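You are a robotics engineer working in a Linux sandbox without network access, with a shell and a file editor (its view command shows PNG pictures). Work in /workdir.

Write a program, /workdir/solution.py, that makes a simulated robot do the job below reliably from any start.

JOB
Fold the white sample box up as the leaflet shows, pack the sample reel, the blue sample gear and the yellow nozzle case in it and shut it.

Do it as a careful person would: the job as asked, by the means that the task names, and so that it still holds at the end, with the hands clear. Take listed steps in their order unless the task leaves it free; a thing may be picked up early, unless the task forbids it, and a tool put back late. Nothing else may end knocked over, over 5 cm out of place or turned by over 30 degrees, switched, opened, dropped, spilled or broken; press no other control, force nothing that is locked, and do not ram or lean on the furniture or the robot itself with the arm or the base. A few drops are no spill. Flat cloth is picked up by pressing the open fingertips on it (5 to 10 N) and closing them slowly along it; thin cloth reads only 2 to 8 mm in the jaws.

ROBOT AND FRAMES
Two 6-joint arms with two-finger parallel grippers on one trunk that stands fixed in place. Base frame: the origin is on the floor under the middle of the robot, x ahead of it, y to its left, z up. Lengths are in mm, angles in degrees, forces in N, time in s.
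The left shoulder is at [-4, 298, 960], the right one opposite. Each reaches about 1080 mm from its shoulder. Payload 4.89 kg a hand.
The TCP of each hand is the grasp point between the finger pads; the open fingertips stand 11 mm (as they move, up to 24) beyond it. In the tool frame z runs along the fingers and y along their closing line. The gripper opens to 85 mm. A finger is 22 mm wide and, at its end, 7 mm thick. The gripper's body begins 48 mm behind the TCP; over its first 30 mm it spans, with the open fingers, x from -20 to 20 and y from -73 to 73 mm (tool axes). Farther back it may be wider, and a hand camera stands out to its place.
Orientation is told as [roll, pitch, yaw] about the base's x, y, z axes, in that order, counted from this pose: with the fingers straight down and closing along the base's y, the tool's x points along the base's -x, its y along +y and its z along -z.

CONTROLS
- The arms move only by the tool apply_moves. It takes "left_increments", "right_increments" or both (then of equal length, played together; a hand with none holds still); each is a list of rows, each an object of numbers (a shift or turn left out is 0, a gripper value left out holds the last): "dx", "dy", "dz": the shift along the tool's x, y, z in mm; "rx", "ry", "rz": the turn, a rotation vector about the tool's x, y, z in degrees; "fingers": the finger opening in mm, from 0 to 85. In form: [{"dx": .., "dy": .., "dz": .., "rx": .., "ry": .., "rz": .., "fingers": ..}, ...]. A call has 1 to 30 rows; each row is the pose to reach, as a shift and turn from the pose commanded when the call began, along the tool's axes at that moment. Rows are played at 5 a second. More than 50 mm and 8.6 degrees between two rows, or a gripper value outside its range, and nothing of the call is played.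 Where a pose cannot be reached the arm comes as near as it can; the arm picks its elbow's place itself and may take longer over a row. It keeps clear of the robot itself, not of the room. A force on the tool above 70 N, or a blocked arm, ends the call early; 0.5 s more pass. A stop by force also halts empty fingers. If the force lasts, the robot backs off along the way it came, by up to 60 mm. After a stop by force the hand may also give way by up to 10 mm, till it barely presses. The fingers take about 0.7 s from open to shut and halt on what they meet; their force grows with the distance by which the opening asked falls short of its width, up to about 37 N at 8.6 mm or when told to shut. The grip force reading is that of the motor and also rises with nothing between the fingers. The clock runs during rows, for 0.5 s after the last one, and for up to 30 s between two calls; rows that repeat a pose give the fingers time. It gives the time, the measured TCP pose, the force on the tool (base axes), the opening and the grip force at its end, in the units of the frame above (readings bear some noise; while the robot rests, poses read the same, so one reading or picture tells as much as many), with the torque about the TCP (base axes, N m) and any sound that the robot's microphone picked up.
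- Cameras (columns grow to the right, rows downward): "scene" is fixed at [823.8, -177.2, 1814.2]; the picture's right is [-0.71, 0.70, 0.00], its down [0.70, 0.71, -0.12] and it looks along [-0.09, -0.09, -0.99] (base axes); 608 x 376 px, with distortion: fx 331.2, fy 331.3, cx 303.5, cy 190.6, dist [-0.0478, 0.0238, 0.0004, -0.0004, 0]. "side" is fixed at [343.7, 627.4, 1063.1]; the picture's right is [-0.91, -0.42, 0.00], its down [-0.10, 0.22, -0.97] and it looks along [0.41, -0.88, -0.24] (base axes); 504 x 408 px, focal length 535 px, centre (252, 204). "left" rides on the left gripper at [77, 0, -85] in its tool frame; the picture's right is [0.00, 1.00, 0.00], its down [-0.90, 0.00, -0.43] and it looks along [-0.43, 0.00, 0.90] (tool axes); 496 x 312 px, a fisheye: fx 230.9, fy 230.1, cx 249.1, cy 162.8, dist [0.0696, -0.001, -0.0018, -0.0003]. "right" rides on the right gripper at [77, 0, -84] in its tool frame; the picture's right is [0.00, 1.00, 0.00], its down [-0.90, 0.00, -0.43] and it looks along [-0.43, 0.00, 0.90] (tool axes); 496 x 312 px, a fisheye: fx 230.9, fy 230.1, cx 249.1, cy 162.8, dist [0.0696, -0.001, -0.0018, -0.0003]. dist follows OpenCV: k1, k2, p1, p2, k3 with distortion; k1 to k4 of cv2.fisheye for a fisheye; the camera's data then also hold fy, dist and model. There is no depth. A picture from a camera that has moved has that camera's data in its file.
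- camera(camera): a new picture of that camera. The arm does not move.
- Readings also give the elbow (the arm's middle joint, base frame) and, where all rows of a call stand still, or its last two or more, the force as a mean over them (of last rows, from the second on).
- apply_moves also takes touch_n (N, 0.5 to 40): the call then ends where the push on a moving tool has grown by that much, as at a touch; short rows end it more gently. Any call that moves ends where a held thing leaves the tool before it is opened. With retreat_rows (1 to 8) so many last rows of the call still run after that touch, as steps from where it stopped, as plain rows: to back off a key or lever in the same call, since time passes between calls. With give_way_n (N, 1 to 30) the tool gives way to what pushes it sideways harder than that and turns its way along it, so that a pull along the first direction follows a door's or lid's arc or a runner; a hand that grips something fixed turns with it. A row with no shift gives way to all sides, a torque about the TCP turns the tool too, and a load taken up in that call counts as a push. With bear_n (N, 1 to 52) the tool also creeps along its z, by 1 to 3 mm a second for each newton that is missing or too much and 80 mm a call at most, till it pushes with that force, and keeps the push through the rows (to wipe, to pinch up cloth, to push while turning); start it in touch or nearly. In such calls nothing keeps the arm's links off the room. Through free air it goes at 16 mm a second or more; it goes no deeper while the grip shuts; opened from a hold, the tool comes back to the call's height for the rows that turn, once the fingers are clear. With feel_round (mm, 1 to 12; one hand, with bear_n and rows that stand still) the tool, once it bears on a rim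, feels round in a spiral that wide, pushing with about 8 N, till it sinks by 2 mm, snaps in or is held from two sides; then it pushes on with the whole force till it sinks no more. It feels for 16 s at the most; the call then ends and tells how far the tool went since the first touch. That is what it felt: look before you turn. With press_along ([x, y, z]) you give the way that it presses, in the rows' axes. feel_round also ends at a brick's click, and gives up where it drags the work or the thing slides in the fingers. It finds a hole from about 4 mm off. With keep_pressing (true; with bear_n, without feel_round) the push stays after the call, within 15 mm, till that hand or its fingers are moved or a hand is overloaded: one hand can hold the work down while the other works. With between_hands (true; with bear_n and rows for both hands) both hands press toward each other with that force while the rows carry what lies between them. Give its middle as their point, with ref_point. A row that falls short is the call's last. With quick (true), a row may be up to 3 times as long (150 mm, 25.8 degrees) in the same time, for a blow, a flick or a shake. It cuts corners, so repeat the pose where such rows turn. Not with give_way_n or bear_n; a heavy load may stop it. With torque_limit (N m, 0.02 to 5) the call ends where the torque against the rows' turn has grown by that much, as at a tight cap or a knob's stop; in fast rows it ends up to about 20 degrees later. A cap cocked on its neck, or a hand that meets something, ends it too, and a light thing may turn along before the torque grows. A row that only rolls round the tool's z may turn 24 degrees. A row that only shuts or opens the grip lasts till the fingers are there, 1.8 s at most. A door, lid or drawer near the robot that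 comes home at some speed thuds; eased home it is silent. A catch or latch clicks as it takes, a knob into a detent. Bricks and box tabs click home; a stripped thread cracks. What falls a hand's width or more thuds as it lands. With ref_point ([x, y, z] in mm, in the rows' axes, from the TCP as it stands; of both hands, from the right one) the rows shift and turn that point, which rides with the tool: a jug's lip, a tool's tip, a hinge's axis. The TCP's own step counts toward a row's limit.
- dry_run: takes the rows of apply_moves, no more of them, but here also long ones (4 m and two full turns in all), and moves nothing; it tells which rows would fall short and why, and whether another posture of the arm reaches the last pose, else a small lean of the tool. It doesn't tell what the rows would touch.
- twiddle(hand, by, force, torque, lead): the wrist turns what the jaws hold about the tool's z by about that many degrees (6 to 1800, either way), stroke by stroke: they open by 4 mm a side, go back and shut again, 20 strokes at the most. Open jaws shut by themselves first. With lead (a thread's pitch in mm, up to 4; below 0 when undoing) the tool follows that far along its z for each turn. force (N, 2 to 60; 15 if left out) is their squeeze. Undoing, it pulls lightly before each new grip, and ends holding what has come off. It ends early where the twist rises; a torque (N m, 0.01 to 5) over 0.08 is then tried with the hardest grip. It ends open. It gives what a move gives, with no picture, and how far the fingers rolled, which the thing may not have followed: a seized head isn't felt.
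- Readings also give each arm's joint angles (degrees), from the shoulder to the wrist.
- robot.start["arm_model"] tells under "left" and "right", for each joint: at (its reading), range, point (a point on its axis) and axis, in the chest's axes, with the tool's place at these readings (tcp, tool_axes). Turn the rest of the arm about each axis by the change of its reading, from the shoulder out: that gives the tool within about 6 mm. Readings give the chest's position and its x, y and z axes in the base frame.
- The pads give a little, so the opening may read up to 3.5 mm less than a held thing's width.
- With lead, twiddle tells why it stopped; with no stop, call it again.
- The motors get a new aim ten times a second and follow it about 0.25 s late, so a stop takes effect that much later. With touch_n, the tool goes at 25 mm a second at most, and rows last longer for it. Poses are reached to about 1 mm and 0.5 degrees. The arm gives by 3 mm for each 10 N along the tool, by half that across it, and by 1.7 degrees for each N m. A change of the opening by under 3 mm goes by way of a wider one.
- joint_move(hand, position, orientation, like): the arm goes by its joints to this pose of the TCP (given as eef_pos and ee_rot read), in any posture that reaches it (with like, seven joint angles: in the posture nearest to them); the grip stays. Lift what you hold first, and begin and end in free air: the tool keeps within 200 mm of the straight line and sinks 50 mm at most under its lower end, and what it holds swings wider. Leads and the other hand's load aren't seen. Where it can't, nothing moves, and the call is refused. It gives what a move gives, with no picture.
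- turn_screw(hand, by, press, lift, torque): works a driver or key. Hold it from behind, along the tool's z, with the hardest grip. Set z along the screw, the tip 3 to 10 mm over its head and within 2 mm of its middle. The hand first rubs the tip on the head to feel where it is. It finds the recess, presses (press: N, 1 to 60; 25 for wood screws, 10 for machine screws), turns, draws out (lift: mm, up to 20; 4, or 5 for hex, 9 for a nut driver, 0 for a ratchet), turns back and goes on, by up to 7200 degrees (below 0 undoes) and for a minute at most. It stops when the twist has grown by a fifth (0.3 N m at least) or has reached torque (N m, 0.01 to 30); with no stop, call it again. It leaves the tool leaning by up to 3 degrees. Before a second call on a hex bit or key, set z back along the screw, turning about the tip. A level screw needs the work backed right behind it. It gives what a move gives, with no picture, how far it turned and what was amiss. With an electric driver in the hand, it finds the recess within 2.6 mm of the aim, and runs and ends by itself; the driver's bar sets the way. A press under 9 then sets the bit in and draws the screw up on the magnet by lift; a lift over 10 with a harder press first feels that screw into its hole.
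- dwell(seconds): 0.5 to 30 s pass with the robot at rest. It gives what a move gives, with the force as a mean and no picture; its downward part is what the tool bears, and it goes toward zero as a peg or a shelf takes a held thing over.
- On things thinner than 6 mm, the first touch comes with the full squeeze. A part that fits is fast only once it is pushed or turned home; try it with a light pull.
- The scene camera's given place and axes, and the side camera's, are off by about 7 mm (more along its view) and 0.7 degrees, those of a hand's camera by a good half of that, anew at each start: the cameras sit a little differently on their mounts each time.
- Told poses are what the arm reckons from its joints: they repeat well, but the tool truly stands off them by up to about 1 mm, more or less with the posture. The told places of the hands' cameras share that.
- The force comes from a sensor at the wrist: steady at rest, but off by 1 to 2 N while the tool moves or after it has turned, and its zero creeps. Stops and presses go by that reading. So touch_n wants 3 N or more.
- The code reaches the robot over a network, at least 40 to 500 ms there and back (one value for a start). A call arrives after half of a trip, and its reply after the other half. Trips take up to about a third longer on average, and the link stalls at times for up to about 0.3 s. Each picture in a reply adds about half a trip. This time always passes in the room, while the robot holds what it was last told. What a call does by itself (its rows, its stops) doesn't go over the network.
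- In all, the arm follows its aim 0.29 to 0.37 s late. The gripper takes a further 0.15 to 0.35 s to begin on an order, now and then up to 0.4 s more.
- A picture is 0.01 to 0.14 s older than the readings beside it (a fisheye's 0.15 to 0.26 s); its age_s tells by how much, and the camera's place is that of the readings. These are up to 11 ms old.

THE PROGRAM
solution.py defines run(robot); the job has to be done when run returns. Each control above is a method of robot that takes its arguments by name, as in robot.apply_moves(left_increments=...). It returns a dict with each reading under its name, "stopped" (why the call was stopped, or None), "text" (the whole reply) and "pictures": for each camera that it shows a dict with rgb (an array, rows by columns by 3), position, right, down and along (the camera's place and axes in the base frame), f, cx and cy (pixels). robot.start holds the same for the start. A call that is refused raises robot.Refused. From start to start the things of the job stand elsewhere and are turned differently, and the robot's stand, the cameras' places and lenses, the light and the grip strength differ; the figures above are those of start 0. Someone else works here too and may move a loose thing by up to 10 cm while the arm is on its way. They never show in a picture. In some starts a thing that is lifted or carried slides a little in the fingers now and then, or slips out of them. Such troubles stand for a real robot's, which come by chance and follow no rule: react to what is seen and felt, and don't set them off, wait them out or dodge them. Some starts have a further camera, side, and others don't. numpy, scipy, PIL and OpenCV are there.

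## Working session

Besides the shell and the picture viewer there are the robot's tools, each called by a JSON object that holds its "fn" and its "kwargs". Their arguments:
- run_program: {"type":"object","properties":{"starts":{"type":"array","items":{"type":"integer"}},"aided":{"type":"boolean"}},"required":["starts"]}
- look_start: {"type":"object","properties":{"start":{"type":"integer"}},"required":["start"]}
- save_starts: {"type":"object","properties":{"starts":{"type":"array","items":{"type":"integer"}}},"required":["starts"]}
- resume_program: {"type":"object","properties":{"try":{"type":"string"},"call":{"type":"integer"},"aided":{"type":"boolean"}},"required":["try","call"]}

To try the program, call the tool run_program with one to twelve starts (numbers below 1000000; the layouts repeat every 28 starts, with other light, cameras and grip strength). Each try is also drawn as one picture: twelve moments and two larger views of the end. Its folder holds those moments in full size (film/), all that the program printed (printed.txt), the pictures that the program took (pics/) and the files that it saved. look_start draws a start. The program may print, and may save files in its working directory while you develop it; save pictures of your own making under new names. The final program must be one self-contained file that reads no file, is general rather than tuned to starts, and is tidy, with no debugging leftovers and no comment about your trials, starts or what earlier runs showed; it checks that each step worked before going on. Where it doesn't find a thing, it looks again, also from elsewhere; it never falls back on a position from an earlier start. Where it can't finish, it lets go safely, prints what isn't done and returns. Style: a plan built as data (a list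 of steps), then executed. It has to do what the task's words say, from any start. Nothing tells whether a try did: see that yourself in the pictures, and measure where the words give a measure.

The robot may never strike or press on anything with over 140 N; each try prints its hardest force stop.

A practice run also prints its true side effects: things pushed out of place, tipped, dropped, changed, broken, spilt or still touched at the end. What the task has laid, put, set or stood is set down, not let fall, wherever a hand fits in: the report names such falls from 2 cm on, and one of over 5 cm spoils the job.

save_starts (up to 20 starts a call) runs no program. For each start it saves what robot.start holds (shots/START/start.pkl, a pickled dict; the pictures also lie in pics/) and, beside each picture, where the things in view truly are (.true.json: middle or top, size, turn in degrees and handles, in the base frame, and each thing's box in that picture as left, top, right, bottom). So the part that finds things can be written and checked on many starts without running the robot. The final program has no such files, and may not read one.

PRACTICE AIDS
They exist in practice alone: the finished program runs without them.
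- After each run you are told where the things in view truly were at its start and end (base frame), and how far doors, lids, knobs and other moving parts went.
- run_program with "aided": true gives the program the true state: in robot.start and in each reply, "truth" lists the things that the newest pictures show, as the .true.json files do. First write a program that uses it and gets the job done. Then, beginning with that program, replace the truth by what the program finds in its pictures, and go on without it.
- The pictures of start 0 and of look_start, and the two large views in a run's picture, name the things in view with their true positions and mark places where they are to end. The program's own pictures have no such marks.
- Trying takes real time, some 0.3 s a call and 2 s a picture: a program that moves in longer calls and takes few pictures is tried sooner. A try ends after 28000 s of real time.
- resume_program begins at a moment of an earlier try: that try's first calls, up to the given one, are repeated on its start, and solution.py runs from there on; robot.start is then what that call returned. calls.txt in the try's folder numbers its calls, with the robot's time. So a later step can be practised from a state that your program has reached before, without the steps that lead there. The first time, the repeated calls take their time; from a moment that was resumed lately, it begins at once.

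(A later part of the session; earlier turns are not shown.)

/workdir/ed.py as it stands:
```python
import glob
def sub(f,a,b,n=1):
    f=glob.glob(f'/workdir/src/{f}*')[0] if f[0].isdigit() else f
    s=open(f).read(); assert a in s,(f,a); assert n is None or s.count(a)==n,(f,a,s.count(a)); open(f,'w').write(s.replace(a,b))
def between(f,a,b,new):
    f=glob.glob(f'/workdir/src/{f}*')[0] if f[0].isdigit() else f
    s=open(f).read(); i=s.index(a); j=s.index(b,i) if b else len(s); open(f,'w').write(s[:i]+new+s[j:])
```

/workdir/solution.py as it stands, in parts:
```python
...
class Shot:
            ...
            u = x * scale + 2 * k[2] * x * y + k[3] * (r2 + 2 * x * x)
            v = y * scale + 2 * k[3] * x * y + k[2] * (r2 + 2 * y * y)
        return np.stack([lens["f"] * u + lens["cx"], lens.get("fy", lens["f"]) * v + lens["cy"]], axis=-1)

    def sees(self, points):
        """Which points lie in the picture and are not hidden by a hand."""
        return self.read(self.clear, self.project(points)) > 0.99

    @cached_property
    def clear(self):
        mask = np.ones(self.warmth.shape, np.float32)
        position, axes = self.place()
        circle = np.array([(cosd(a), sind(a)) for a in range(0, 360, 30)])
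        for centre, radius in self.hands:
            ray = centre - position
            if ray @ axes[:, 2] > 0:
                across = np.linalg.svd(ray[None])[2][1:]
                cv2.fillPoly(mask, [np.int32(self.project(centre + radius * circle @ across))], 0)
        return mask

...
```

View /workdir/runs/055_start114/film.png

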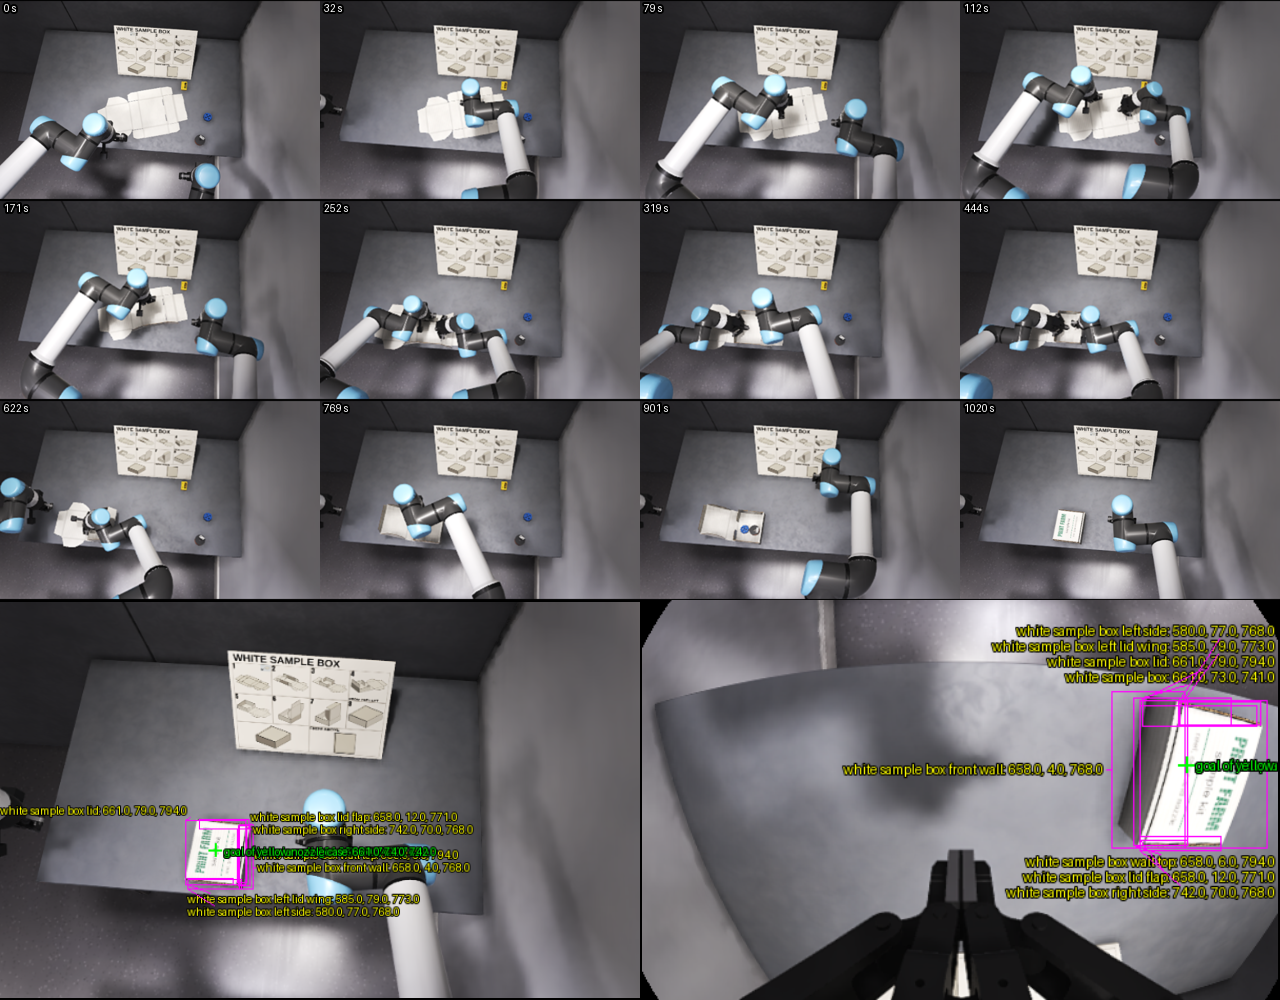

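```bash
cd /workdir; ls runs/055_start114 runs/055_start114/film; grep -n "sees" *.py | grep -v solution | head; head -5 runs/055_start114/calls.txt
```

```text
runs/055_start114:
calls.txt
film
film.png
pics
printed.txt
solution.py

runs/055_start114/film:
00_0s.png
01_32s.png
02_79s.png
03_112s.png
04_171s.png
05_252s.png
06_319s.png
07_444s.png
08_622s.png
09_769s.png
10_901s.png
11_1020s.png
1 1.1 s dwell
2 1.4 s camera
3 1.7 s camera
4 2.0 s camera
5 11.9 s apply_moves
```

```bash
cd /workdir && cat > /tmp/e.py <<'E'
from ed import *
between('30','    def sees(self','    @cached_property','')
sub('30','''    def clear(self):
''','''    def clear(self):
        """The part of the picture that no hand hides."""
''',1)
E
PYTHONPATH=. python3 /tmp/e.py && ./mk final && python3 -c "import solution" && cp solution.py solution_v056.py
```

```text
(no output)
```

{"fn": "run_program", "kwargs": {"starts": [112,113,116,117,118,119,120,121,122,123,124,125]}}

```text
start 112: the program ran to its end; ended at 1003 s after 451 calls; force stops 0; side effects: none; picture: runs/056_start112/film.png
truly, at the start (base frame, mm): white sample box middle [754.0, -116.0, 741.0], turned -15.0 degrees; sample reel middle [952.0, -486.0, 749.0], turned 25.0 degrees; white sample box inside top [754.0, -115.0, 742.0], turned -15.0 degrees; blue sample gear middle [769.0, -385.0, 748.0], turned 1.0 degrees; yellow nozzle case middle [662.0, -515.0, 748.0], turned 68.0 degrees; white sample box left back ear middle [675.0, 4.0, 741.0], turned to 0.0 degrees (shut 90.0, open 0.0); white sample box left side middle [650.0, -88.0, 741.0], turned to -0.0 degrees (shut 90.0, open 0.0); white sample box left lid wing middle [709.0, 95.0, 741.0], turned to 0.0 degrees (shut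 90.0, open 0.0); white sample box left front ear middle [625.0, -182.0, 741.0], turned to -0.0 degrees (shut 90.0, open 0.0); white sample box back wall middle [779.0, -23.0, 741.0], turned to -0.0 degrees (shut 90.0, open 0.0); white sample box lid middle [803.0, 66.0, 741.0], turned to 0.0 degrees (shut 90.0, open 0.0); white sample box front wall middle [729.0, -209.0, 741.0], turned to -0.0 degrees (shut 90.0, open 0.0); white sample box wall top middle [722.0, -237.0, 741.0], turned to -0.0 degrees (shut 90.0, open 0.0); white sample box lid flap middle [826.0, 151.0, 741.0], turned to 0.0 degrees (shut 90.0, open 0.0); white sample box inner wall middle [714.0, -265.0, 741.0], turned to -0.0 degrees (shut 90.0, open 0.0); white sample box right back ear middle [882.0, -52.0, 741.0], turned to 0.0 degrees (shut 90.0, open 0.0)
truly, at the end (base frame, mm): white sample box middle [718.0, 73.0, 741.0], turned 0.0 degrees; sample reel middle [705.0, 46.0, 751.0], turned -35.0 degrees; white sample box inside top [718.0, 74.0, 742.0], turned 0.0 degrees; blue sample gear middle [705.0, 102.0, 750.0], turned 131.0 degrees; yellow nozzle case middle [757.0, 75.0, 750.0], turned -179.0 degrees; white sample box wall top middle [717.0, 5.0, 794.0], turned to 86.2 degrees (shut 90.0, open 0.0); white sample box front wall middle [717.0, 3.0, 768.0], turned to 89.5 degrees (shut 90.0, open 0.0); white sample box inner wall middle [717.0, 8.0, 768.0], turned to 93.0 degrees (shut 90.0, open 0.0); white sample box lid flap middle [717.0, 11.0, 772.0], turned to 87.6 degrees (shut 90.0, open 0.0); white sample box left front ear middle [666.0, 5.0, 767.0], turned to 89.6 degrees (shut 90.0, open 0.0); white sample box right front ear middle [769.0, 5.0, 767.0], turned to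 89.6 degrees (shut 90.0, open 0.0); white sample box lid middle [718.0, 78.0, 794.0], turned to 92.2 degrees (shut 90.0, open 0.0); white sample box left lid wing middle [642.0, 75.0, 774.0], turned to 95.3 degrees (shut 90.0, open 0.0); white sample box left side middle [637.0, 73.0, 768.0], turned to 90.0 degrees (shut 90.0, open 0.0); white sample box right lid wing middle [793.0, 74.0, 774.0], turned to 95.7 degrees (shut 90.0, open 0.0); white sample box right side middle [799.0, 72.0, 768.0], turned to 90.0 degrees (shut 90.0, open 0.0)
truly, parts that move: white sample box left back ear turns from 90 (shut) to 0 (open) degrees: 0 at the start, -29.4 to 167.4 on the way, 89.5 at the end; white sample box left side turns from 90 (shut) to 0 (open) degrees: -0 at the start, -0 to 150.5 on the way, 90 at the end; white sample box left lid wing turns from 90 (shut) to 0 (open) degrees: 0 at the start, 0 to 159.7 on the way, 95.3 at the end; white sample box left front ear turns from 90 (shut) to 0 (open) degrees: -0 at the start, -29.5 to 164.9 on the way, 89.6 at the end; white sample box back wall turns from 90 (shut) to 0 (open) degrees: -0 at the start, -2.6 to 90.5 on the way, 87.7 at the end; white sample box lid turns from 90 (shut) to 0 (open) degrees: 0 at the start, -1 to 92.2 on the way, 92.2 at the end; white sample box front wall turns from 90 (shut) to 0 (open) degrees: -0 at the start, -0.2 to 90.5 on the way, 89.5 at the end; white sample box wall top turns from 90 (shut) to 0 (open) degrees: -0 at the start, -0 to 88.5 on the way, 86.2 at the end
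The box is folded, packed and shut.

start 113: the program ran to its end; ended at 1027 s after 474 calls; force stops 0; side effects: none; picture: runs/056_start113/film.png
truly, at the start (base frame, mm): white sample box middle [617.0, -129.0, 741.0], turned -1.0 degrees; sample reel middle [731.0, -285.0, 749.0], turned 51.0 degrees; white sample box inside top [617.0, -128.0, 742.0], turned -1.0 degrees; blue sample gear middle [712.0, -389.0, 748.0], turned 128.0 degrees; yellow nozzle case middle [574.0, -248.0, 750.0], turned -42.0 degrees; white sample box left front ear middle [508.0, -224.0, 741.0], turned to 0.0 degrees (shut 90.0, open 0.0); white sample box inner wall middle [615.0, -283.0, 741.0], turned to 0.0 degrees (shut 90.0, open 0.0); white sample box left lid wing middle [522.0, 64.0, 741.0], turned to 0.0 degrees (shut 90.0, open 0.0); white sample box left back ear middle [511.0, -32.0, 741.0], turned to 0.0 degrees (shut 90.0, open 0.0); white sample box lid middle [620.0, 59.0, 741.0], turned to -0.0 degrees (shut 90.0, open 0.0); white sample box back wall middle [618.0, -33.0, 741.0], turned to -0.0 degrees (shut 90.0, open 0.0); white sample box wall top middle [615.0, -254.0, 741.0], turned to 0.0 degrees (shut 90.0, open 0.0); white sample box front wall middle [616.0, -226.0, 741.0], turned to -0.0 degrees (shut 90.0, open 0.0); white sample box lid flap middle [621.0, 148.0, 741.0], turned to -0.0 degrees (shut 90.0, open 0.0); white sample box left side middle [510.0, -128.0, 741.0], turned to -0.0 degrees (shut 90.0, open 0.0); white sample box right lid wing middle [718.0, 62.0, 741.0], turned to 0.0 degrees (shut 90.0, open 0.0)
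truly, at the end (base frame, mm): white sample box middle [611.0, 68.0, 741.0], turned -4.0 degrees; sample reel middle [598.0, 43.0, 751.0], turned -3.0 degrees; white sample box inside top [611.0, 69.0, 742.0], turned -4.0 degrees; blue sample gear middle [601.0, 98.0, 750.0], turned -106.0 degrees; yellow nozzle case middle [654.0, 68.0, 750.0], turned -4.0 degrees; white sample box wall top middle [606.0, 1.0, 794.0], turned to 86.6 degrees (shut 90.0, open 0.0); white sample box front wall middle [606.0, -2.0, 768.0], turned to 89.5 degrees (shut 90.0, open 0.0); white sample box inner wall middle [606.0, 3.0, 768.0], turned to 92.6 degrees (shut 90.0, open 0.0); white sample box lid flap middle [606.0, 7.0, 770.0], turned to 87.2 degrees (shut 90.0, open 0.0); white sample box right front ear middle [657.0, -3.0, 767.0], turned to 89.6 degrees (shut 90.0, open 0.0); white sample box left front ear middle [554.0, 5.0, 767.0], turned to 89.6 degrees (shut 90.0, open 0.0); white sample box lid middle [611.0, 73.0, 793.0], turned to 92.7 degrees (shut 90.0, open 0.0); white sample box right lid wing middle [687.0, 64.0, 773.0], turned to 95.4 degrees (shut 90.0, open 0.0); white sample box right side middle [692.0, 62.0, 768.0], turned to 90.1 degrees (shut 90.0, open 0.0); white sample box left lid wing middle [536.0, 76.0, 773.0], turned to 95.2 degrees (shut 90.0, open 0.0); white sample box left side middle [530.0, 74.0, 768.0], turned to 89.9 degrees (shut 90.0, open 0.0)
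truly, parts that move: white sample box left front ear turns from 90 (shut) to 0 (open) degrees: 0 at the start, -27.7 to 164.3 on the way, 89.6 at the end; white sample box inner wall turns from 90 (shut) to 0 (open) degrees: 0 at the start, 0 to 141.4 on the way, 92.6 at the end; white sample box left lid wing turns from 90 (shut) to 0 (open) degrees: 0 at the start, 0 to 159.5 on the way, 95.2 at the end; white sample box left back ear turns from 90 (shut) to 0 (open) degrees: 0 at the start, -27.7 to 167 on the way, 89.5 at the end; white sample box lid turns from 90 (shut) to 0 (open) degrees: -0 at the start, -1.2 to 92.7 on the way, 92.7 at the end; white sample box back wall turns from 90 (shut) to 0 (open) degrees: -0 at the start, -2.6 to 90.5 on the way, 87.8 at the end; white sample box wall top turns from 90 (shut) to 0 (open) degrees: 0 at the start, 0 to 90.1 on the way, 86.6 at the end; white sample box front wall turns from 90 (shut) to 0 (open) degrees: -0 at the start, -0 to 90.5 on the way, 89.5 at the end
The box is folded, packed and shut.

start 116: the program ran to its end; ended at 975 s after 437 calls; force stops 0; side effects: none; picture: runs/056_start116/film.png
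truly, at the start (base frame, mm): white sample box middle [715.0, -30.0, 741.0], turned 0.0 degrees; sample reel middle [645.0, -273.0, 749.0], turned 44.0 degrees; white sample box inside top [715.0, -29.0, 742.0], turned 0.0 degrees; blue sample gear middle [653.0, -363.0, 748.0], turned -143.0 degrees; yellow nozzle case middle [777.0, -313.0, 748.0], turned -64.0 degrees; white sample box left back ear middle [608.0, 65.0, 741.0], turned to 0.0 degrees (shut 90.0, open 0.0); white sample box left lid wing middle [618.0, 162.0, 741.0], turned to 0.0 degrees (shut 90.0, open 0.0); white sample box left side middle [607.0, -30.0, 741.0], turned to -0.0 degrees (shut 90.0, open 0.0); white sample box lid middle [715.0, 158.0, 741.0], turned to 0.0 degrees (shut 90.0, open 0.0); white sample box back wall middle [715.0, 66.0, 741.0], turned to -0.0 degrees (shut 90.0, open 0.0); white sample box lid flap middle [716.0, 247.0, 741.0], turned to 0.0 degrees (shut 90.0, open 0.0); white sample box left front ear middle [608.0, -127.0, 741.0], turned to -0.0 degrees (shut 90.0, open 0.0); white sample box right lid wing middle [813.0, 162.0, 741.0], turned to 0.0 degrees (shut 90.0, open 0.0); white sample box right back ear middle [822.0, 65.0, 741.0], turned to 0.0 degrees (shut 90.0, open 0.0); white sample box inner wall middle [715.0, -184.0, 741.0], turned to -0.0 degrees (shut 90.0, open 0.0); white sample box front wall middle [715.0, -127.0, 741.0], turned to -0.0 degrees (shut 90.0, open 0.0)
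truly, at the end (base frame, mm): white sample box middle [616.0, 74.0, 741.0], turned -2.0 degrees; sample reel middle [604.0, 47.0, 751.0], turned -8.0 degrees; white sample box inside top [616.0, 75.0, 742.0], turned -2.0 degrees; blue sample gear middle [606.0, 105.0, 750.0], turned -5.0 degrees; yellow nozzle case middle [659.0, 76.0, 750.0], turned -2.0 degrees; white sample box wall top middle [614.0, 7.0, 794.0], turned to 89.2 degrees (shut 90.0, open 0.0); white sample box front wall middle [614.0, 4.0, 768.0], turned to 89.5 degrees (shut 90.0, open 0.0); white sample box inner wall middle [614.0, 9.0, 768.0], turned to 90.1 degrees (shut 90.0, open 0.0); white sample box lid flap middle [614.0, 13.0, 771.0], turned to 88.2 degrees (shut 90.0, open 0.0); white sample box left front ear middle [562.0, 8.0, 767.0], turned to 89.6 degrees (shut 90.0, open 0.0); white sample box right front ear middle [666.0, 5.0, 768.0], turned to 89.6 degrees (shut 90.0, open 0.0); white sample box lid middle [616.0, 79.0, 794.0], turned to 91.8 degrees (shut 90.0, open 0.0); white sample box left lid wing middle [540.0, 78.0, 773.0], turned to 94.5 degrees (shut 90.0, open 0.0); white sample box right lid wing middle [692.0, 73.0, 773.0], turned to 95.0 degrees (shut 90.0, open 0.0); white sample box left side middle [535.0, 77.0, 768.0], turned to 89.6 degrees (shut 90.0, open 0.0); white sample box right side middle [697.0, 71.0, 768.0], turned to 89.2 degrees (shut 90.0, open 0.0)
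truly, parts that move: white sample box left back ear turns from 90 (shut) to 0 (open) degrees: 0 at the start, -27.7 to 167.2 on the way, 89.5 at the end; white sample box left lid wing turns from 90 (shut) to 0 (open) degrees: 0 at the start, 0 to 158.3 on the way, 94.5 at the end; white sample box left side turns from 90 (shut) to 0 (open) degrees: -0 at the start, -0 to 150.1 on the way, 89.6 at the end; white sample box lid turns from 90 (shut) to 0 (open) degrees: 0 at the start, -1.1 to 91.8 on the way, 91.8 at the end; white sample box back wall turns from 90 (shut) to 0 (open) degrees: -0 at the start, -2 to 90.5 on the way, 88.5 at the end; white sample box lid flap turns from 90 (shut) to 0 (open) degrees: 0 at the start, 0 to 105.7 on the way, 88.2 at the end; white sample box left front ear turns from 90 (shut) to 0 (open) degrees: -0 at the start, -27.7 to 164.7 on the way, 89.6 at the end; white sample box right lid wing turns from 90 (shut) to 0 (open) degrees: 0 at the start, 0 to 159.2 on the way, 95 at the end
The box is folded, packed and shut.

start 117: the program ran to its end; ended at 1066 s after 472 calls; force stops 0; side effects: none; picture: runs/056_start117/film.png
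truly, at the start (base frame, mm): white sample box middle [598.0, -60.0, 741.0], turned -29.0 degrees; sample reel middle [887.0, -350.0, 749.0], turned 20.0 degrees; white sample box inside top [599.0, -59.0, 742.0], turned -29.0 degrees; blue sample gear middle [582.0, -373.0, 748.0], turned -59.0 degrees; yellow nozzle case middle [803.0, -314.0, 748.0], turned 52.0 degrees; white sample box left back ear middle [551.0, 75.0, 741.0], turned to 0.0 degrees (shut 90.0, open 0.0); white sample box left lid wing middle [607.0, 155.0, 741.0], turned to 0.0 degrees (shut 90.0, open 0.0); white sample box left side middle [504.0, -8.0, 741.0], turned to -0.0 degrees (shut 90.0, open 0.0); white sample box back wall middle [645.0, 23.0, 741.0], turned to -0.0 degrees (shut 90.0, open 0.0); white sample box lid middle [691.0, 104.0, 741.0], turned to 0.0 degrees (shut 90.0, open 0.0); white sample box lid flap middle [734.0, 181.0, 741.0], turned to 0.0 degrees (shut 90.0, open 0.0); white sample box left front ear middle [457.0, -92.0, 741.0], turned to -0.0 degrees (shut 90.0, open 0.0); white sample box right back ear middle [738.0, -30.0, 741.0], turned to 0.0 degrees (shut 90.0, open 0.0); white sample box right lid wing middle [778.0, 59.0, 741.0], turned to 0.0 degrees (shut 90.0, open 0.0); white sample box front wall middle [551.0, -144.0, 741.0], turned to -0.0 degrees (shut 90.0, open 0.0); white sample box right side middle [692.0, -113.0, 741.0], turned to -0.0 degrees (shut 90.0, open 0.0)
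truly, at the end (base frame, mm): white sample box middle [561.0, 75.0, 741.0], turned -3.0 degrees; sample reel middle [547.0, 49.0, 751.0], turned -42.0 degrees; white sample box inside top [561.0, 76.0, 742.0], turned -3.0 degrees; blue sample gear middle [550.0, 108.0, 750.0], turned 86.0 degrees; yellow nozzle case middle [604.0, 77.0, 750.0], turned -3.0 degrees; white sample box wall top middle [558.0, 8.0, 794.0], turned to 88.4 degrees (shut 90.0, open 0.0); white sample box front wall middle [558.0, 5.0, 768.0], turned to 89.5 degrees (shut 90.0, open 0.0); white sample box inner wall middle [558.0, 10.0, 768.0], turned to 90.8 degrees (shut 90.0, open 0.0); white sample box lid flap middle [558.0, 14.0, 771.0], turned to 87.2 degrees (shut 90.0, open 0.0); white sample box right front ear middle [610.0, 5.0, 767.0], turned to 89.6 degrees (shut 90.0, open 0.0); white sample box left front ear middle [506.0, 10.0, 767.0], turned to 89.6 degrees (shut 90.0, open 0.0); white sample box lid middle [561.0, 81.0, 794.0], turned to 92.6 degrees (shut 90.0, open 0.0); white sample box right lid wing middle [637.0, 74.0, 773.0], turned to 94.9 degrees (shut 90.0, open 0.0); white sample box left lid wing middle [486.0, 81.0, 773.0], turned to 94.9 degrees (shut 90.0, open 0.0); white sample box right side middle [642.0, 71.0, 768.0], turned to 89.7 degrees (shut 90.0, open 0.0); white sample box left side middle [480.0, 79.0, 768.0], turned to 89.9 degrees (shut 90.0, open 0.0)
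truly, parts that move: white sample box left back ear turns from 90 (shut) to 0 (open) degrees: 0 at the start, -28.3 to 169.1 on the way, 89.5 at the end; white sample box left lid wing turns from 90 (shut) to 0 (open) degrees: 0 at the start, 0 to 158.8 on the way, 94.9 at the end; white sample box left side turns from 90 (shut) to 0 (open) degrees: -0 at the start, -0 to 150.3 on the way, 89.9 at the end; white sample box back wall turns from 90 (shut) to 0 (open) degrees: -0 at the start, -2.7 to 90.5 on the way, 87.8 at the end; white sample box lid turns from 90 (shut) to 0 (open) degrees: 0 at the start, -1.1 to 92.6 on the way, 92.6 at the end; white sample box lid flap turns from 90 (shut) to 0 (open) degrees: 0 at the start, 0 to 109 on the way, 87.2 at the end; white sample box left front ear turns from 90 (shut) to 0 (open) degrees: -0 at the start, -28.4 to 164.4 on the way, 89.6 at the end; white sample box right back ear turns from 90 (shut) to 0 (open) degrees: 0 at the start, -27.7 to 165.5 on the way, 89.5 at the end
Could not pack the gear: stopped in row 9 (right hand): the held thing left the tool; the commanded pose is now the measured one
The box is folded, packed and shut.

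start 118: the program ran to its end; ended at 911 s after 439 calls; force stops 0; side effects: none; picture: runs/056_start118/film.png
truly, at the start (base frame, mm): white sample box middle [657.0, -94.0, 741.0], turned -17.0 degrees; sample reel middle [835.0, -221.0, 749.0], turned 43.0 degrees; white sample box inside top [657.0, -93.0, 742.0], turned -17.0 degrees; blue sample gear middle [707.0, -461.0, 748.0], turned 139.0 degrees; yellow nozzle case middle [595.0, -351.0, 748.0], turned 80.0 degrees; white sample box left back ear middle [583.0, 29.0, 741.0], turned to 0.0 degrees (shut 90.0, open 0.0); white sample box left lid wing middle [621.0, 118.0, 741.0], turned to 0.0 degrees (shut 90.0, open 0.0); white sample box left side middle [554.0, -62.0, 741.0], turned to -0.0 degrees (shut 90.0, open 0.0); white sample box back wall middle [685.0, -2.0, 741.0], turned to -0.0 degrees (shut 90.0, open 0.0); white sample box lid middle [713.0, 86.0, 741.0], turned to 0.0 degrees (shut 90.0, open 0.0); white sample box left front ear middle [526.0, -154.0, 741.0], turned to -0.0 degrees (shut 90.0, open 0.0); white sample box inner wall middle [611.0, -241.0, 741.0], turned to -0.0 degrees (shut 90.0, open 0.0); white sample box lid flap middle [739.0, 170.0, 741.0], turned to 0.0 degrees (shut 90.0, open 0.0); white sample box front wall middle [628.0, -186.0, 741.0], turned to -0.0 degrees (shut 90.0, open 0.0); white sample box right back ear middle [788.0, -35.0, 741.0], turned to 0.0 degrees (shut 90.0, open 0.0); white sample box wall top middle [620.0, -214.0, 741.0], turned to -0.0 degrees (shut 90.0, open 0.0)
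truly, at the end (base frame, mm): white sample box middle [559.0, 75.0, 741.0], turned -1.0 degrees; sample reel middle [548.0, 48.0, 751.0], turned -28.0 degrees; white sample box inside top [560.0, 76.0, 742.0], turned -1.0 degrees; blue sample gear middle [547.0, 106.0, 750.0], turned -82.0 degrees; yellow nozzle case middle [600.0, 77.0, 750.0], turned 179.0 degrees; white sample box wall top middle [558.0, 8.0, 794.0], turned to 86.8 degrees (shut 90.0, open 0.0); white sample box front wall middle [558.0, 5.0, 768.0], turned to 89.5 degrees (shut 90.0, open 0.0); white sample box inner wall middle [558.0, 10.0, 768.0], turned to 92.4 degrees (shut 90.0, open 0.0); white sample box lid flap middle [558.0, 14.0, 771.0], turned to 87.3 degrees (shut 90.0, open 0.0); white sample box left front ear middle [506.0, 9.0, 767.0], turned to 89.6 degrees (shut 90.0, open 0.0); white sample box right front ear middle [610.0, 7.0, 768.0], turned to 89.6 degrees (shut 90.0, open 0.0); white sample box lid middle [560.0, 81.0, 794.0], turned to 92.6 degrees (shut 90.0, open 0.0); white sample box left lid wing middle [484.0, 79.0, 773.0], turned to 94.9 degrees (shut 90.0, open 0.0); white sample box right lid wing middle [635.0, 76.0, 773.0], turned to 95.1 degrees (shut 90.0, open 0.0); white sample box left side middle [478.0, 77.0, 768.0], turned to 89.8 degrees (shut 90.0, open 0.0); white sample box right side middle [641.0, 74.0, 768.0], turned to 89.4 degrees (shut 90.0, open 0.0)
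truly, parts that move: white sample box left back ear turns from 90 (shut) to 0 (open) degrees: 0 at the start, -27.8 to 168.4 on the way, 89.5 at the end; white sample box left lid wing turns from 90 (shut) to 0 (open) degrees: 0 at the start, 0 to 159.2 on the way, 94.9 at the end; white sample box left side turns from 90 (shut) to 0 (open) degrees: -0 at the start, -0 to 150.2 on the way, 89.8 at the end; white sample box back wall turns from 90 (shut) to 0 (open) degrees: -0 at the start, -1.7 to 90.5 on the way, 87.8 at the end; white sample box lid turns from 90 (shut) to 0 (open) degrees: 0 at the start, -1.1 to 92.6 on the way, 92.6 at the end; white sample box left front ear turns from 90 (shut) to 0 (open) degrees: -0 at the start, -27.9 to 164.4 on the way, 89.6 at the end; white sample box inner wall turns from 90 (shut) to 0 (open) degrees: -0 at the start, -0 to 139.6 on the way, 92.4 at the end; white sample box lid flap turns from 90 (shut) to 0 (open) degrees: 0 at the start, 0 to 106.4 on the way, 87.3 at the end
The box is folded, packed and shut.

start 119: the program ran to its end; ended at 965 s after 461 calls; force stops 0; side effects: none; picture: runs/056_start119/film.png
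truly, at the start (base frame, mm): white sample box middle [638.0, -203.0, 741.0], turned 5.0 degrees; sample reel middle [776.0, -510.0, 749.0], turned 31.0 degrees; white sample box inside top [638.0, -202.0, 742.0], turned 5.0 degrees; blue sample gear middle [680.0, -468.0, 748.0], turned 139.0 degrees; yellow nozzle case middle [569.0, -452.0, 748.0], turned -85.0 degrees; white sample box left back ear middle [523.0, -117.0, 741.0], turned to 0.0 degrees (shut 90.0, open 0.0); white sample box left lid wing middle [524.0, -20.0, 741.0], turned to 0.0 degrees (shut 90.0, open 0.0); white sample box left side middle [531.0, -212.0, 741.0], turned to -0.0 degrees (shut 90.0, open 0.0); white sample box left front ear middle [540.0, -308.0, 741.0], turned to -0.0 degrees (shut 90.0, open 0.0); white sample box lid middle [622.0, -15.0, 741.0], turned to 0.0 degrees (shut 90.0, open 0.0); white sample box back wall middle [630.0, -107.0, 741.0], turned to -0.0 degrees (shut 90.0, open 0.0); white sample box lid flap middle [614.0, 73.0, 741.0], turned to 0.0 degrees (shut 90.0, open 0.0); white sample box right lid wing middle [719.0, -3.0, 741.0], turned to 0.0 degrees (shut 90.0, open 0.0); white sample box inner wall middle [651.0, -356.0, 741.0], turned to -0.0 degrees (shut 90.0, open 0.0); white sample box right back ear middle [737.0, -99.0, 741.0], turned to 0.0 degrees (shut 90.0, open 0.0); white sample box wall top middle [649.0, -328.0, 741.0], turned to -0.0 degrees (shut 90.0, open 0.0)
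truly, at the end (base frame, mm): white sample box middle [620.0, 73.0, 741.0], turned -2.0 degrees; sample reel middle [607.0, 46.0, 751.0], turned -31.0 degrees; white sample box inside top [620.0, 74.0, 742.0], turned -2.0 degrees; blue sample gear middle [610.0, 102.0, 750.0], turned -103.0 degrees; yellow nozzle case middle [662.0, 75.0, 750.0], turned -1.0 degrees; white sample box wall top middle [618.0, 6.0, 794.0], turned to 85.0 degrees (shut 90.0, open 0.0); white sample box front wall middle [618.0, 3.0, 768.0], turned to 89.5 degrees (shut 90.0, open 0.0); white sample box inner wall middle [618.0, 8.0, 768.0], turned to 94.2 degrees (shut 90.0, open 0.0); white sample box lid flap middle [618.0, 11.0, 770.0], turned to 89.0 degrees (shut 90.0, open 0.0); white sample box left front ear middle [566.0, 7.0, 767.0], turned to 89.6 degrees (shut 90.0, open 0.0); white sample box right front ear middle [670.0, 4.0, 768.0], turned to 89.6 degrees (shut 90.0, open 0.0); white sample box lid middle [620.0, 77.0, 793.0], turned to 91.2 degrees (shut 90.0, open 0.0); white sample box left lid wing middle [544.0, 76.0, 773.0], turned to 93.4 degrees (shut 90.0, open 0.0); white sample box right lid wing middle [696.0, 72.0, 773.0], turned to 93.7 degrees (shut 90.0, open 0.0); white sample box left side middle [539.0, 75.0, 768.0], turned to 89.7 degrees (shut 90.0, open 0.0); white sample box right side middle [701.0, 71.0, 768.0], turned to 89.2 degrees (shut 90.0, open 0.0)
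truly, parts that move: white sample box left back ear turns from 90 (shut) to 0 (open) degrees: 0 at the start, -26.3 to 165.4 on the way, 89.6 at the end; white sample box left lid wing turns from 90 (shut) to 0 (open) degrees: 0 at the start, 0 to 156.9 on the way, 93.4 at the end; white sample box left side turns from 90 (shut) to 0 (open) degrees: -0 at the start, -0 to 148.4 on the way, 89.7 at the end; white sample box left front ear turns from 90 (shut) to 0 (open) degrees: -0 at the start, -26.3 to 164.1 on the way, 89.6 at the end; white sample box lid turns from 90 (shut) to 0 (open) degrees: 0 at the start, -1.1 to 91.2 on the way, 91.2 at the end; white sample box back wall turns from 90 (shut) to 0 (open) degrees: -0 at the start, -2.2 to 90.5 on the way, 89.3 at the end; white sample box lid flap turns from 90 (shut) to 0 (open) degrees: 0 at the start, 0 to 105 on the way, 89 at the end; white sample box right lid wing turns from 90 (shut) to 0 (open) degrees: 0 at the start, 0 to 157.5 on the way, 93.7 at the end
The box is folded, packed and shut.

start 120: the program ran to its end; ended at 959 s after 476 calls; force stops 0; side effects: none; picture: runs/056_start120/film.png
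truly, at the start (base frame, mm): white sample box middle [622.0, 62.0, 741.0], turned -163.0 degrees; sample reel middle [577.0, -367.0, 749.0], turned -25.0 degrees; white sample box inside top [622.0, 61.0, 742.0], turned -163.0 degrees; blue sample gear middle [733.0, -312.0, 748.0], turned -6.0 degrees; yellow nozzle case middle [805.0, -290.0, 748.0], turned -121.0 degrees; white sample box right side middle [518.0, 31.0, 741.0], turned to -0.0 degrees (shut 90.0, open 0.0); white sample box right front ear middle [491.0, 124.0, 741.0], turned to -0.0 degrees (shut 90.0, open 0.0); white sample box front wall middle [594.0, 154.0, 741.0], turned to -0.0 degrees (shut 90.0, open 0.0); white sample box wall top middle [586.0, 182.0, 741.0], turned to -0.0 degrees (shut 90.0, open 0.0); white sample box inner wall middle [578.0, 209.0, 741.0], turned to -0.0 degrees (shut 90.0, open 0.0); white sample box right back ear middle [546.0, -60.0, 741.0], turned to 0.0 degrees (shut 90.0, open 0.0); white sample box back wall middle [649.0, -30.0, 741.0], turned to -0.0 degrees (shut 90.0, open 0.0); white sample box left side middle [725.0, 93.0, 741.0], turned to -0.0 degrees (shut 90.0, open 0.0); white sample box left front ear middle [697.0, 185.0, 741.0], turned to -0.0 degrees (shut 90.0, open 0.0); white sample box left back ear middle [752.0, 1.0, 741.0], turned to 0.0 degrees (shut 90.0, open 0.0); white sample box right lid wing middle [583.0, -150.0, 741.0], turned to 0.0 degrees (shut 90.0, open 0.0)
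truly, at the end (base frame, mm): white sample box middle [556.0, 74.0, 741.0], turned -2.0 degrees; sample reel middle [543.0, 48.0, 751.0], turned -67.0 degrees; white sample box inside top [556.0, 75.0, 742.0], turned -2.0 degrees; blue sample gear middle [547.0, 103.0, 750.0], turned 101.0 degrees; yellow nozzle case middle [597.0, 75.0, 750.0], turned -3.0 degrees; white sample box wall top middle [553.0, 6.0, 794.0], turned to 85.7 degrees (shut 90.0, open 0.0); white sample box front wall middle [553.0, 4.0, 768.0], turned to 89.5 degrees (shut 90.0, open 0.0); white sample box inner wall middle [553.0, 9.0, 768.0], turned to 93.5 degrees (shut 90.0, open 0.0); white sample box lid flap middle [553.0, 13.0, 771.0], turned to 87.2 degrees (shut 90.0, open 0.0); white sample box right front ear middle [605.0, 4.0, 767.0], turned to 89.6 degrees (shut 90.0, open 0.0); white sample box left front ear middle [501.0, 8.0, 767.0], turned to 89.6 degrees (shut 90.0, open 0.0); white sample box lid middle [556.0, 79.0, 793.0], turned to 92.7 degrees (shut 90.0, open 0.0); white sample box right lid wing middle [632.0, 73.0, 773.0], turned to 94.6 degrees (shut 90.0, open 0.0); white sample box left lid wing middle [480.0, 79.0, 773.0], turned to 94.7 degrees (shut 90.0, open 0.0); white sample box right side middle [637.0, 70.0, 768.0], turned to 89.7 degrees (shut 90.0, open 0.0); white sample box left side middle [475.0, 77.0, 768.0], turned to 89.8 degrees (shut 90.0, open 0.0)
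truly, parts that move: white sample box right side turns from 90 (shut) to 0 (open) degrees: -0 at the start, -0 to 149.8 on the way, 89.7 at the end; white sample box right front ear turns from 90 (shut) to 0 (open) degrees: -0 at the start, -27.7 to 164.3 on the way, 89.6 at the end; white sample box front wall turns from 90 (shut) to 0 (open) degrees: -0 at the start, -0 to 90.5 on the way, 89.5 at the end; white sample box wall top turns from 90 (shut) to 0 (open) degrees: -0 at the start, -0 to 89.1 on the way, 85.7 at the end; white sample box inner wall turns from 90 (shut) to 0 (open) degrees: -0 at the start, -0 to 140.3 on the way, 93.5 at the end; white sample box right back ear turns from 90 (shut) to 0 (open) degrees: 0 at the start, -27.7 to 167.7 on the way, 89.5 at the end; white sample box back wall turns from 90 (shut) to 0 (open) degrees: -0 at the start, -2 to 90.5 on the way, 87.8 at the end; white sample box left side turns from 90 (shut) to 0 (open) degrees: -0 at the start, -0 to 150 on the way, 89.8 at the end
Could not pack the nozzle case: the nozzle case is not squarely in the fingers
The box is folded, packed and shut.

start 121: the program ran to its end; ended at 1034 s after 440 calls; force stops 0; side effects: none; picture: runs/056_start121/film.png
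truly, at the start (base frame, mm): white sample box middle [731.0, -24.0, 741.0], turned 38.0 degrees; sample reel middle [807.0, -446.0, 749.0], turned 159.0 degrees; white sample box inside top [731.0, -24.0, 742.0], turned 38.0 degrees; blue sample gear middle [757.0, -270.0, 748.0], turned -147.0 degrees; yellow nozzle case middle [722.0, -352.0, 748.0], turned 175.0 degrees; white sample box left back ear middle [588.0, -15.0, 741.0], turned to 0.0 degrees (shut 90.0, open 0.0); white sample box left lid wing middle [536.0, 68.0, 741.0], turned to 0.0 degrees (shut 90.0, open 0.0); white sample box back wall middle [672.0, 52.0, 741.0], turned to -0.0 degrees (shut 90.0, open 0.0); white sample box lid middle [616.0, 125.0, 741.0], turned to -0.0 degrees (shut 90.0, open 0.0); white sample box left side middle [646.0, -90.0, 741.0], turned to -0.0 degrees (shut 90.0, open 0.0); white sample box lid flap middle [562.0, 195.0, 741.0], turned to 0.0 degrees (shut 90.0, open 0.0); white sample box right lid wing middle [691.0, 187.0, 741.0], turned to 0.0 degrees (shut 90.0, open 0.0); white sample box right back ear middle [758.0, 117.0, 741.0], turned to 0.0 degrees (shut 90.0, open 0.0); white sample box left front ear middle [706.0, -166.0, 741.0], turned to -0.0 degrees (shut 90.0, open 0.0); white sample box right side middle [816.0, 41.0, 741.0], turned to -0.0 degrees (shut 90.0, open 0.0); white sample box front wall middle [790.0, -101.0, 741.0], turned to -0.0 degrees (shut 90.0, open 0.0)
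truly, at the end (base frame, mm): white sample box middle [665.0, 72.0, 741.0], turned 0.0 degrees; sample reel middle [652.0, 45.0, 751.0], turned 109.0 degrees; white sample box inside top [665.0, 73.0, 742.0], turned 0.0 degrees; blue sample gear middle [652.0, 101.0, 750.0], turned -17.0 degrees; yellow nozzle case middle [708.0, 74.0, 750.0], turned -180.0 degrees; white sample box wall top middle [664.0, 4.0, 794.0], turned to 84.9 degrees (shut 90.0, open 0.0); white sample box front wall middle [664.0, 2.0, 768.0], turned to 89.5 degrees (shut 90.0, open 0.0); white sample box inner wall middle [664.0, 7.0, 768.0], turned to 94.3 degrees (shut 90.0, open 0.0); white sample box lid flap middle [664.0, 11.0, 771.0], turned to 87.3 degrees (shut 90.0, open 0.0); white sample box left front ear middle [613.0, 5.0, 767.0], turned to 89.6 degrees (shut 90.0, open 0.0); white sample box right front ear middle [716.0, 4.0, 767.0], turned to 89.6 degrees (shut 90.0, open 0.0); white sample box lid middle [665.0, 77.0, 794.0], turned to 92.6 degrees (shut 90.0, open 0.0); white sample box left lid wing middle [589.0, 75.0, 773.0], turned to 95.6 degrees (shut 90.0, open 0.0); white sample box right lid wing middle [740.0, 73.0, 773.0], turned to 96.3 degrees (shut 90.0, open 0.0); white sample box left side middle [584.0, 72.0, 768.0], turned to 90.1 degrees (shut 90.0, open 0.0); white sample box right side middle [746.0, 71.0, 768.0], turned to 89.8 degrees (shut 90.0, open 0.0)
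truly, parts that move: white sample box left back ear turns from 90 (shut) to 0 (open) degrees: 0 at the start, -27.7 to 171.4 on the way, 89.5 at the end; white sample box left lid wing turns from 90 (shut) to 0 (open) degrees: 0 at the start, 0 to 160 on the way, 95.6 at the end; white sample box back wall turns from 90 (shut) to 0 (open) degrees: -0 at the start, -2.6 to 90.5 on the way, 87.8 at the end; white sample box lid turns from 90 (shut) to 0 (open) degrees: -0 at the start, -1 to 92.6 on the way, 92.6 at the end; white sample box left side turns from 90 (shut) to 0 (open) degrees: -0 at the start, -0 to 150 on the way, 90.1 at the end; white sample box lid flap turns from 90 (shut) to 0 (open) degrees: 0 at the start, 0 to 107.9 on the way, 87.3 at the end; white sample box right lid wing turns from 90 (shut) to 0 (open) degrees: 0 at the start, 0 to 161.5 on the way, 96.3 at the end; white sample box right back ear turns from 90 (shut) to 0 (open) degrees: 0 at the start, -32.3 to 163.3 on the way, 89.5 at the end
The box is folded, packed and shut.

start 122: the program ran to its end; ended at 1028 s after 437 calls; force stops 0; side effects: none; picture: runs/056_start122/film.png
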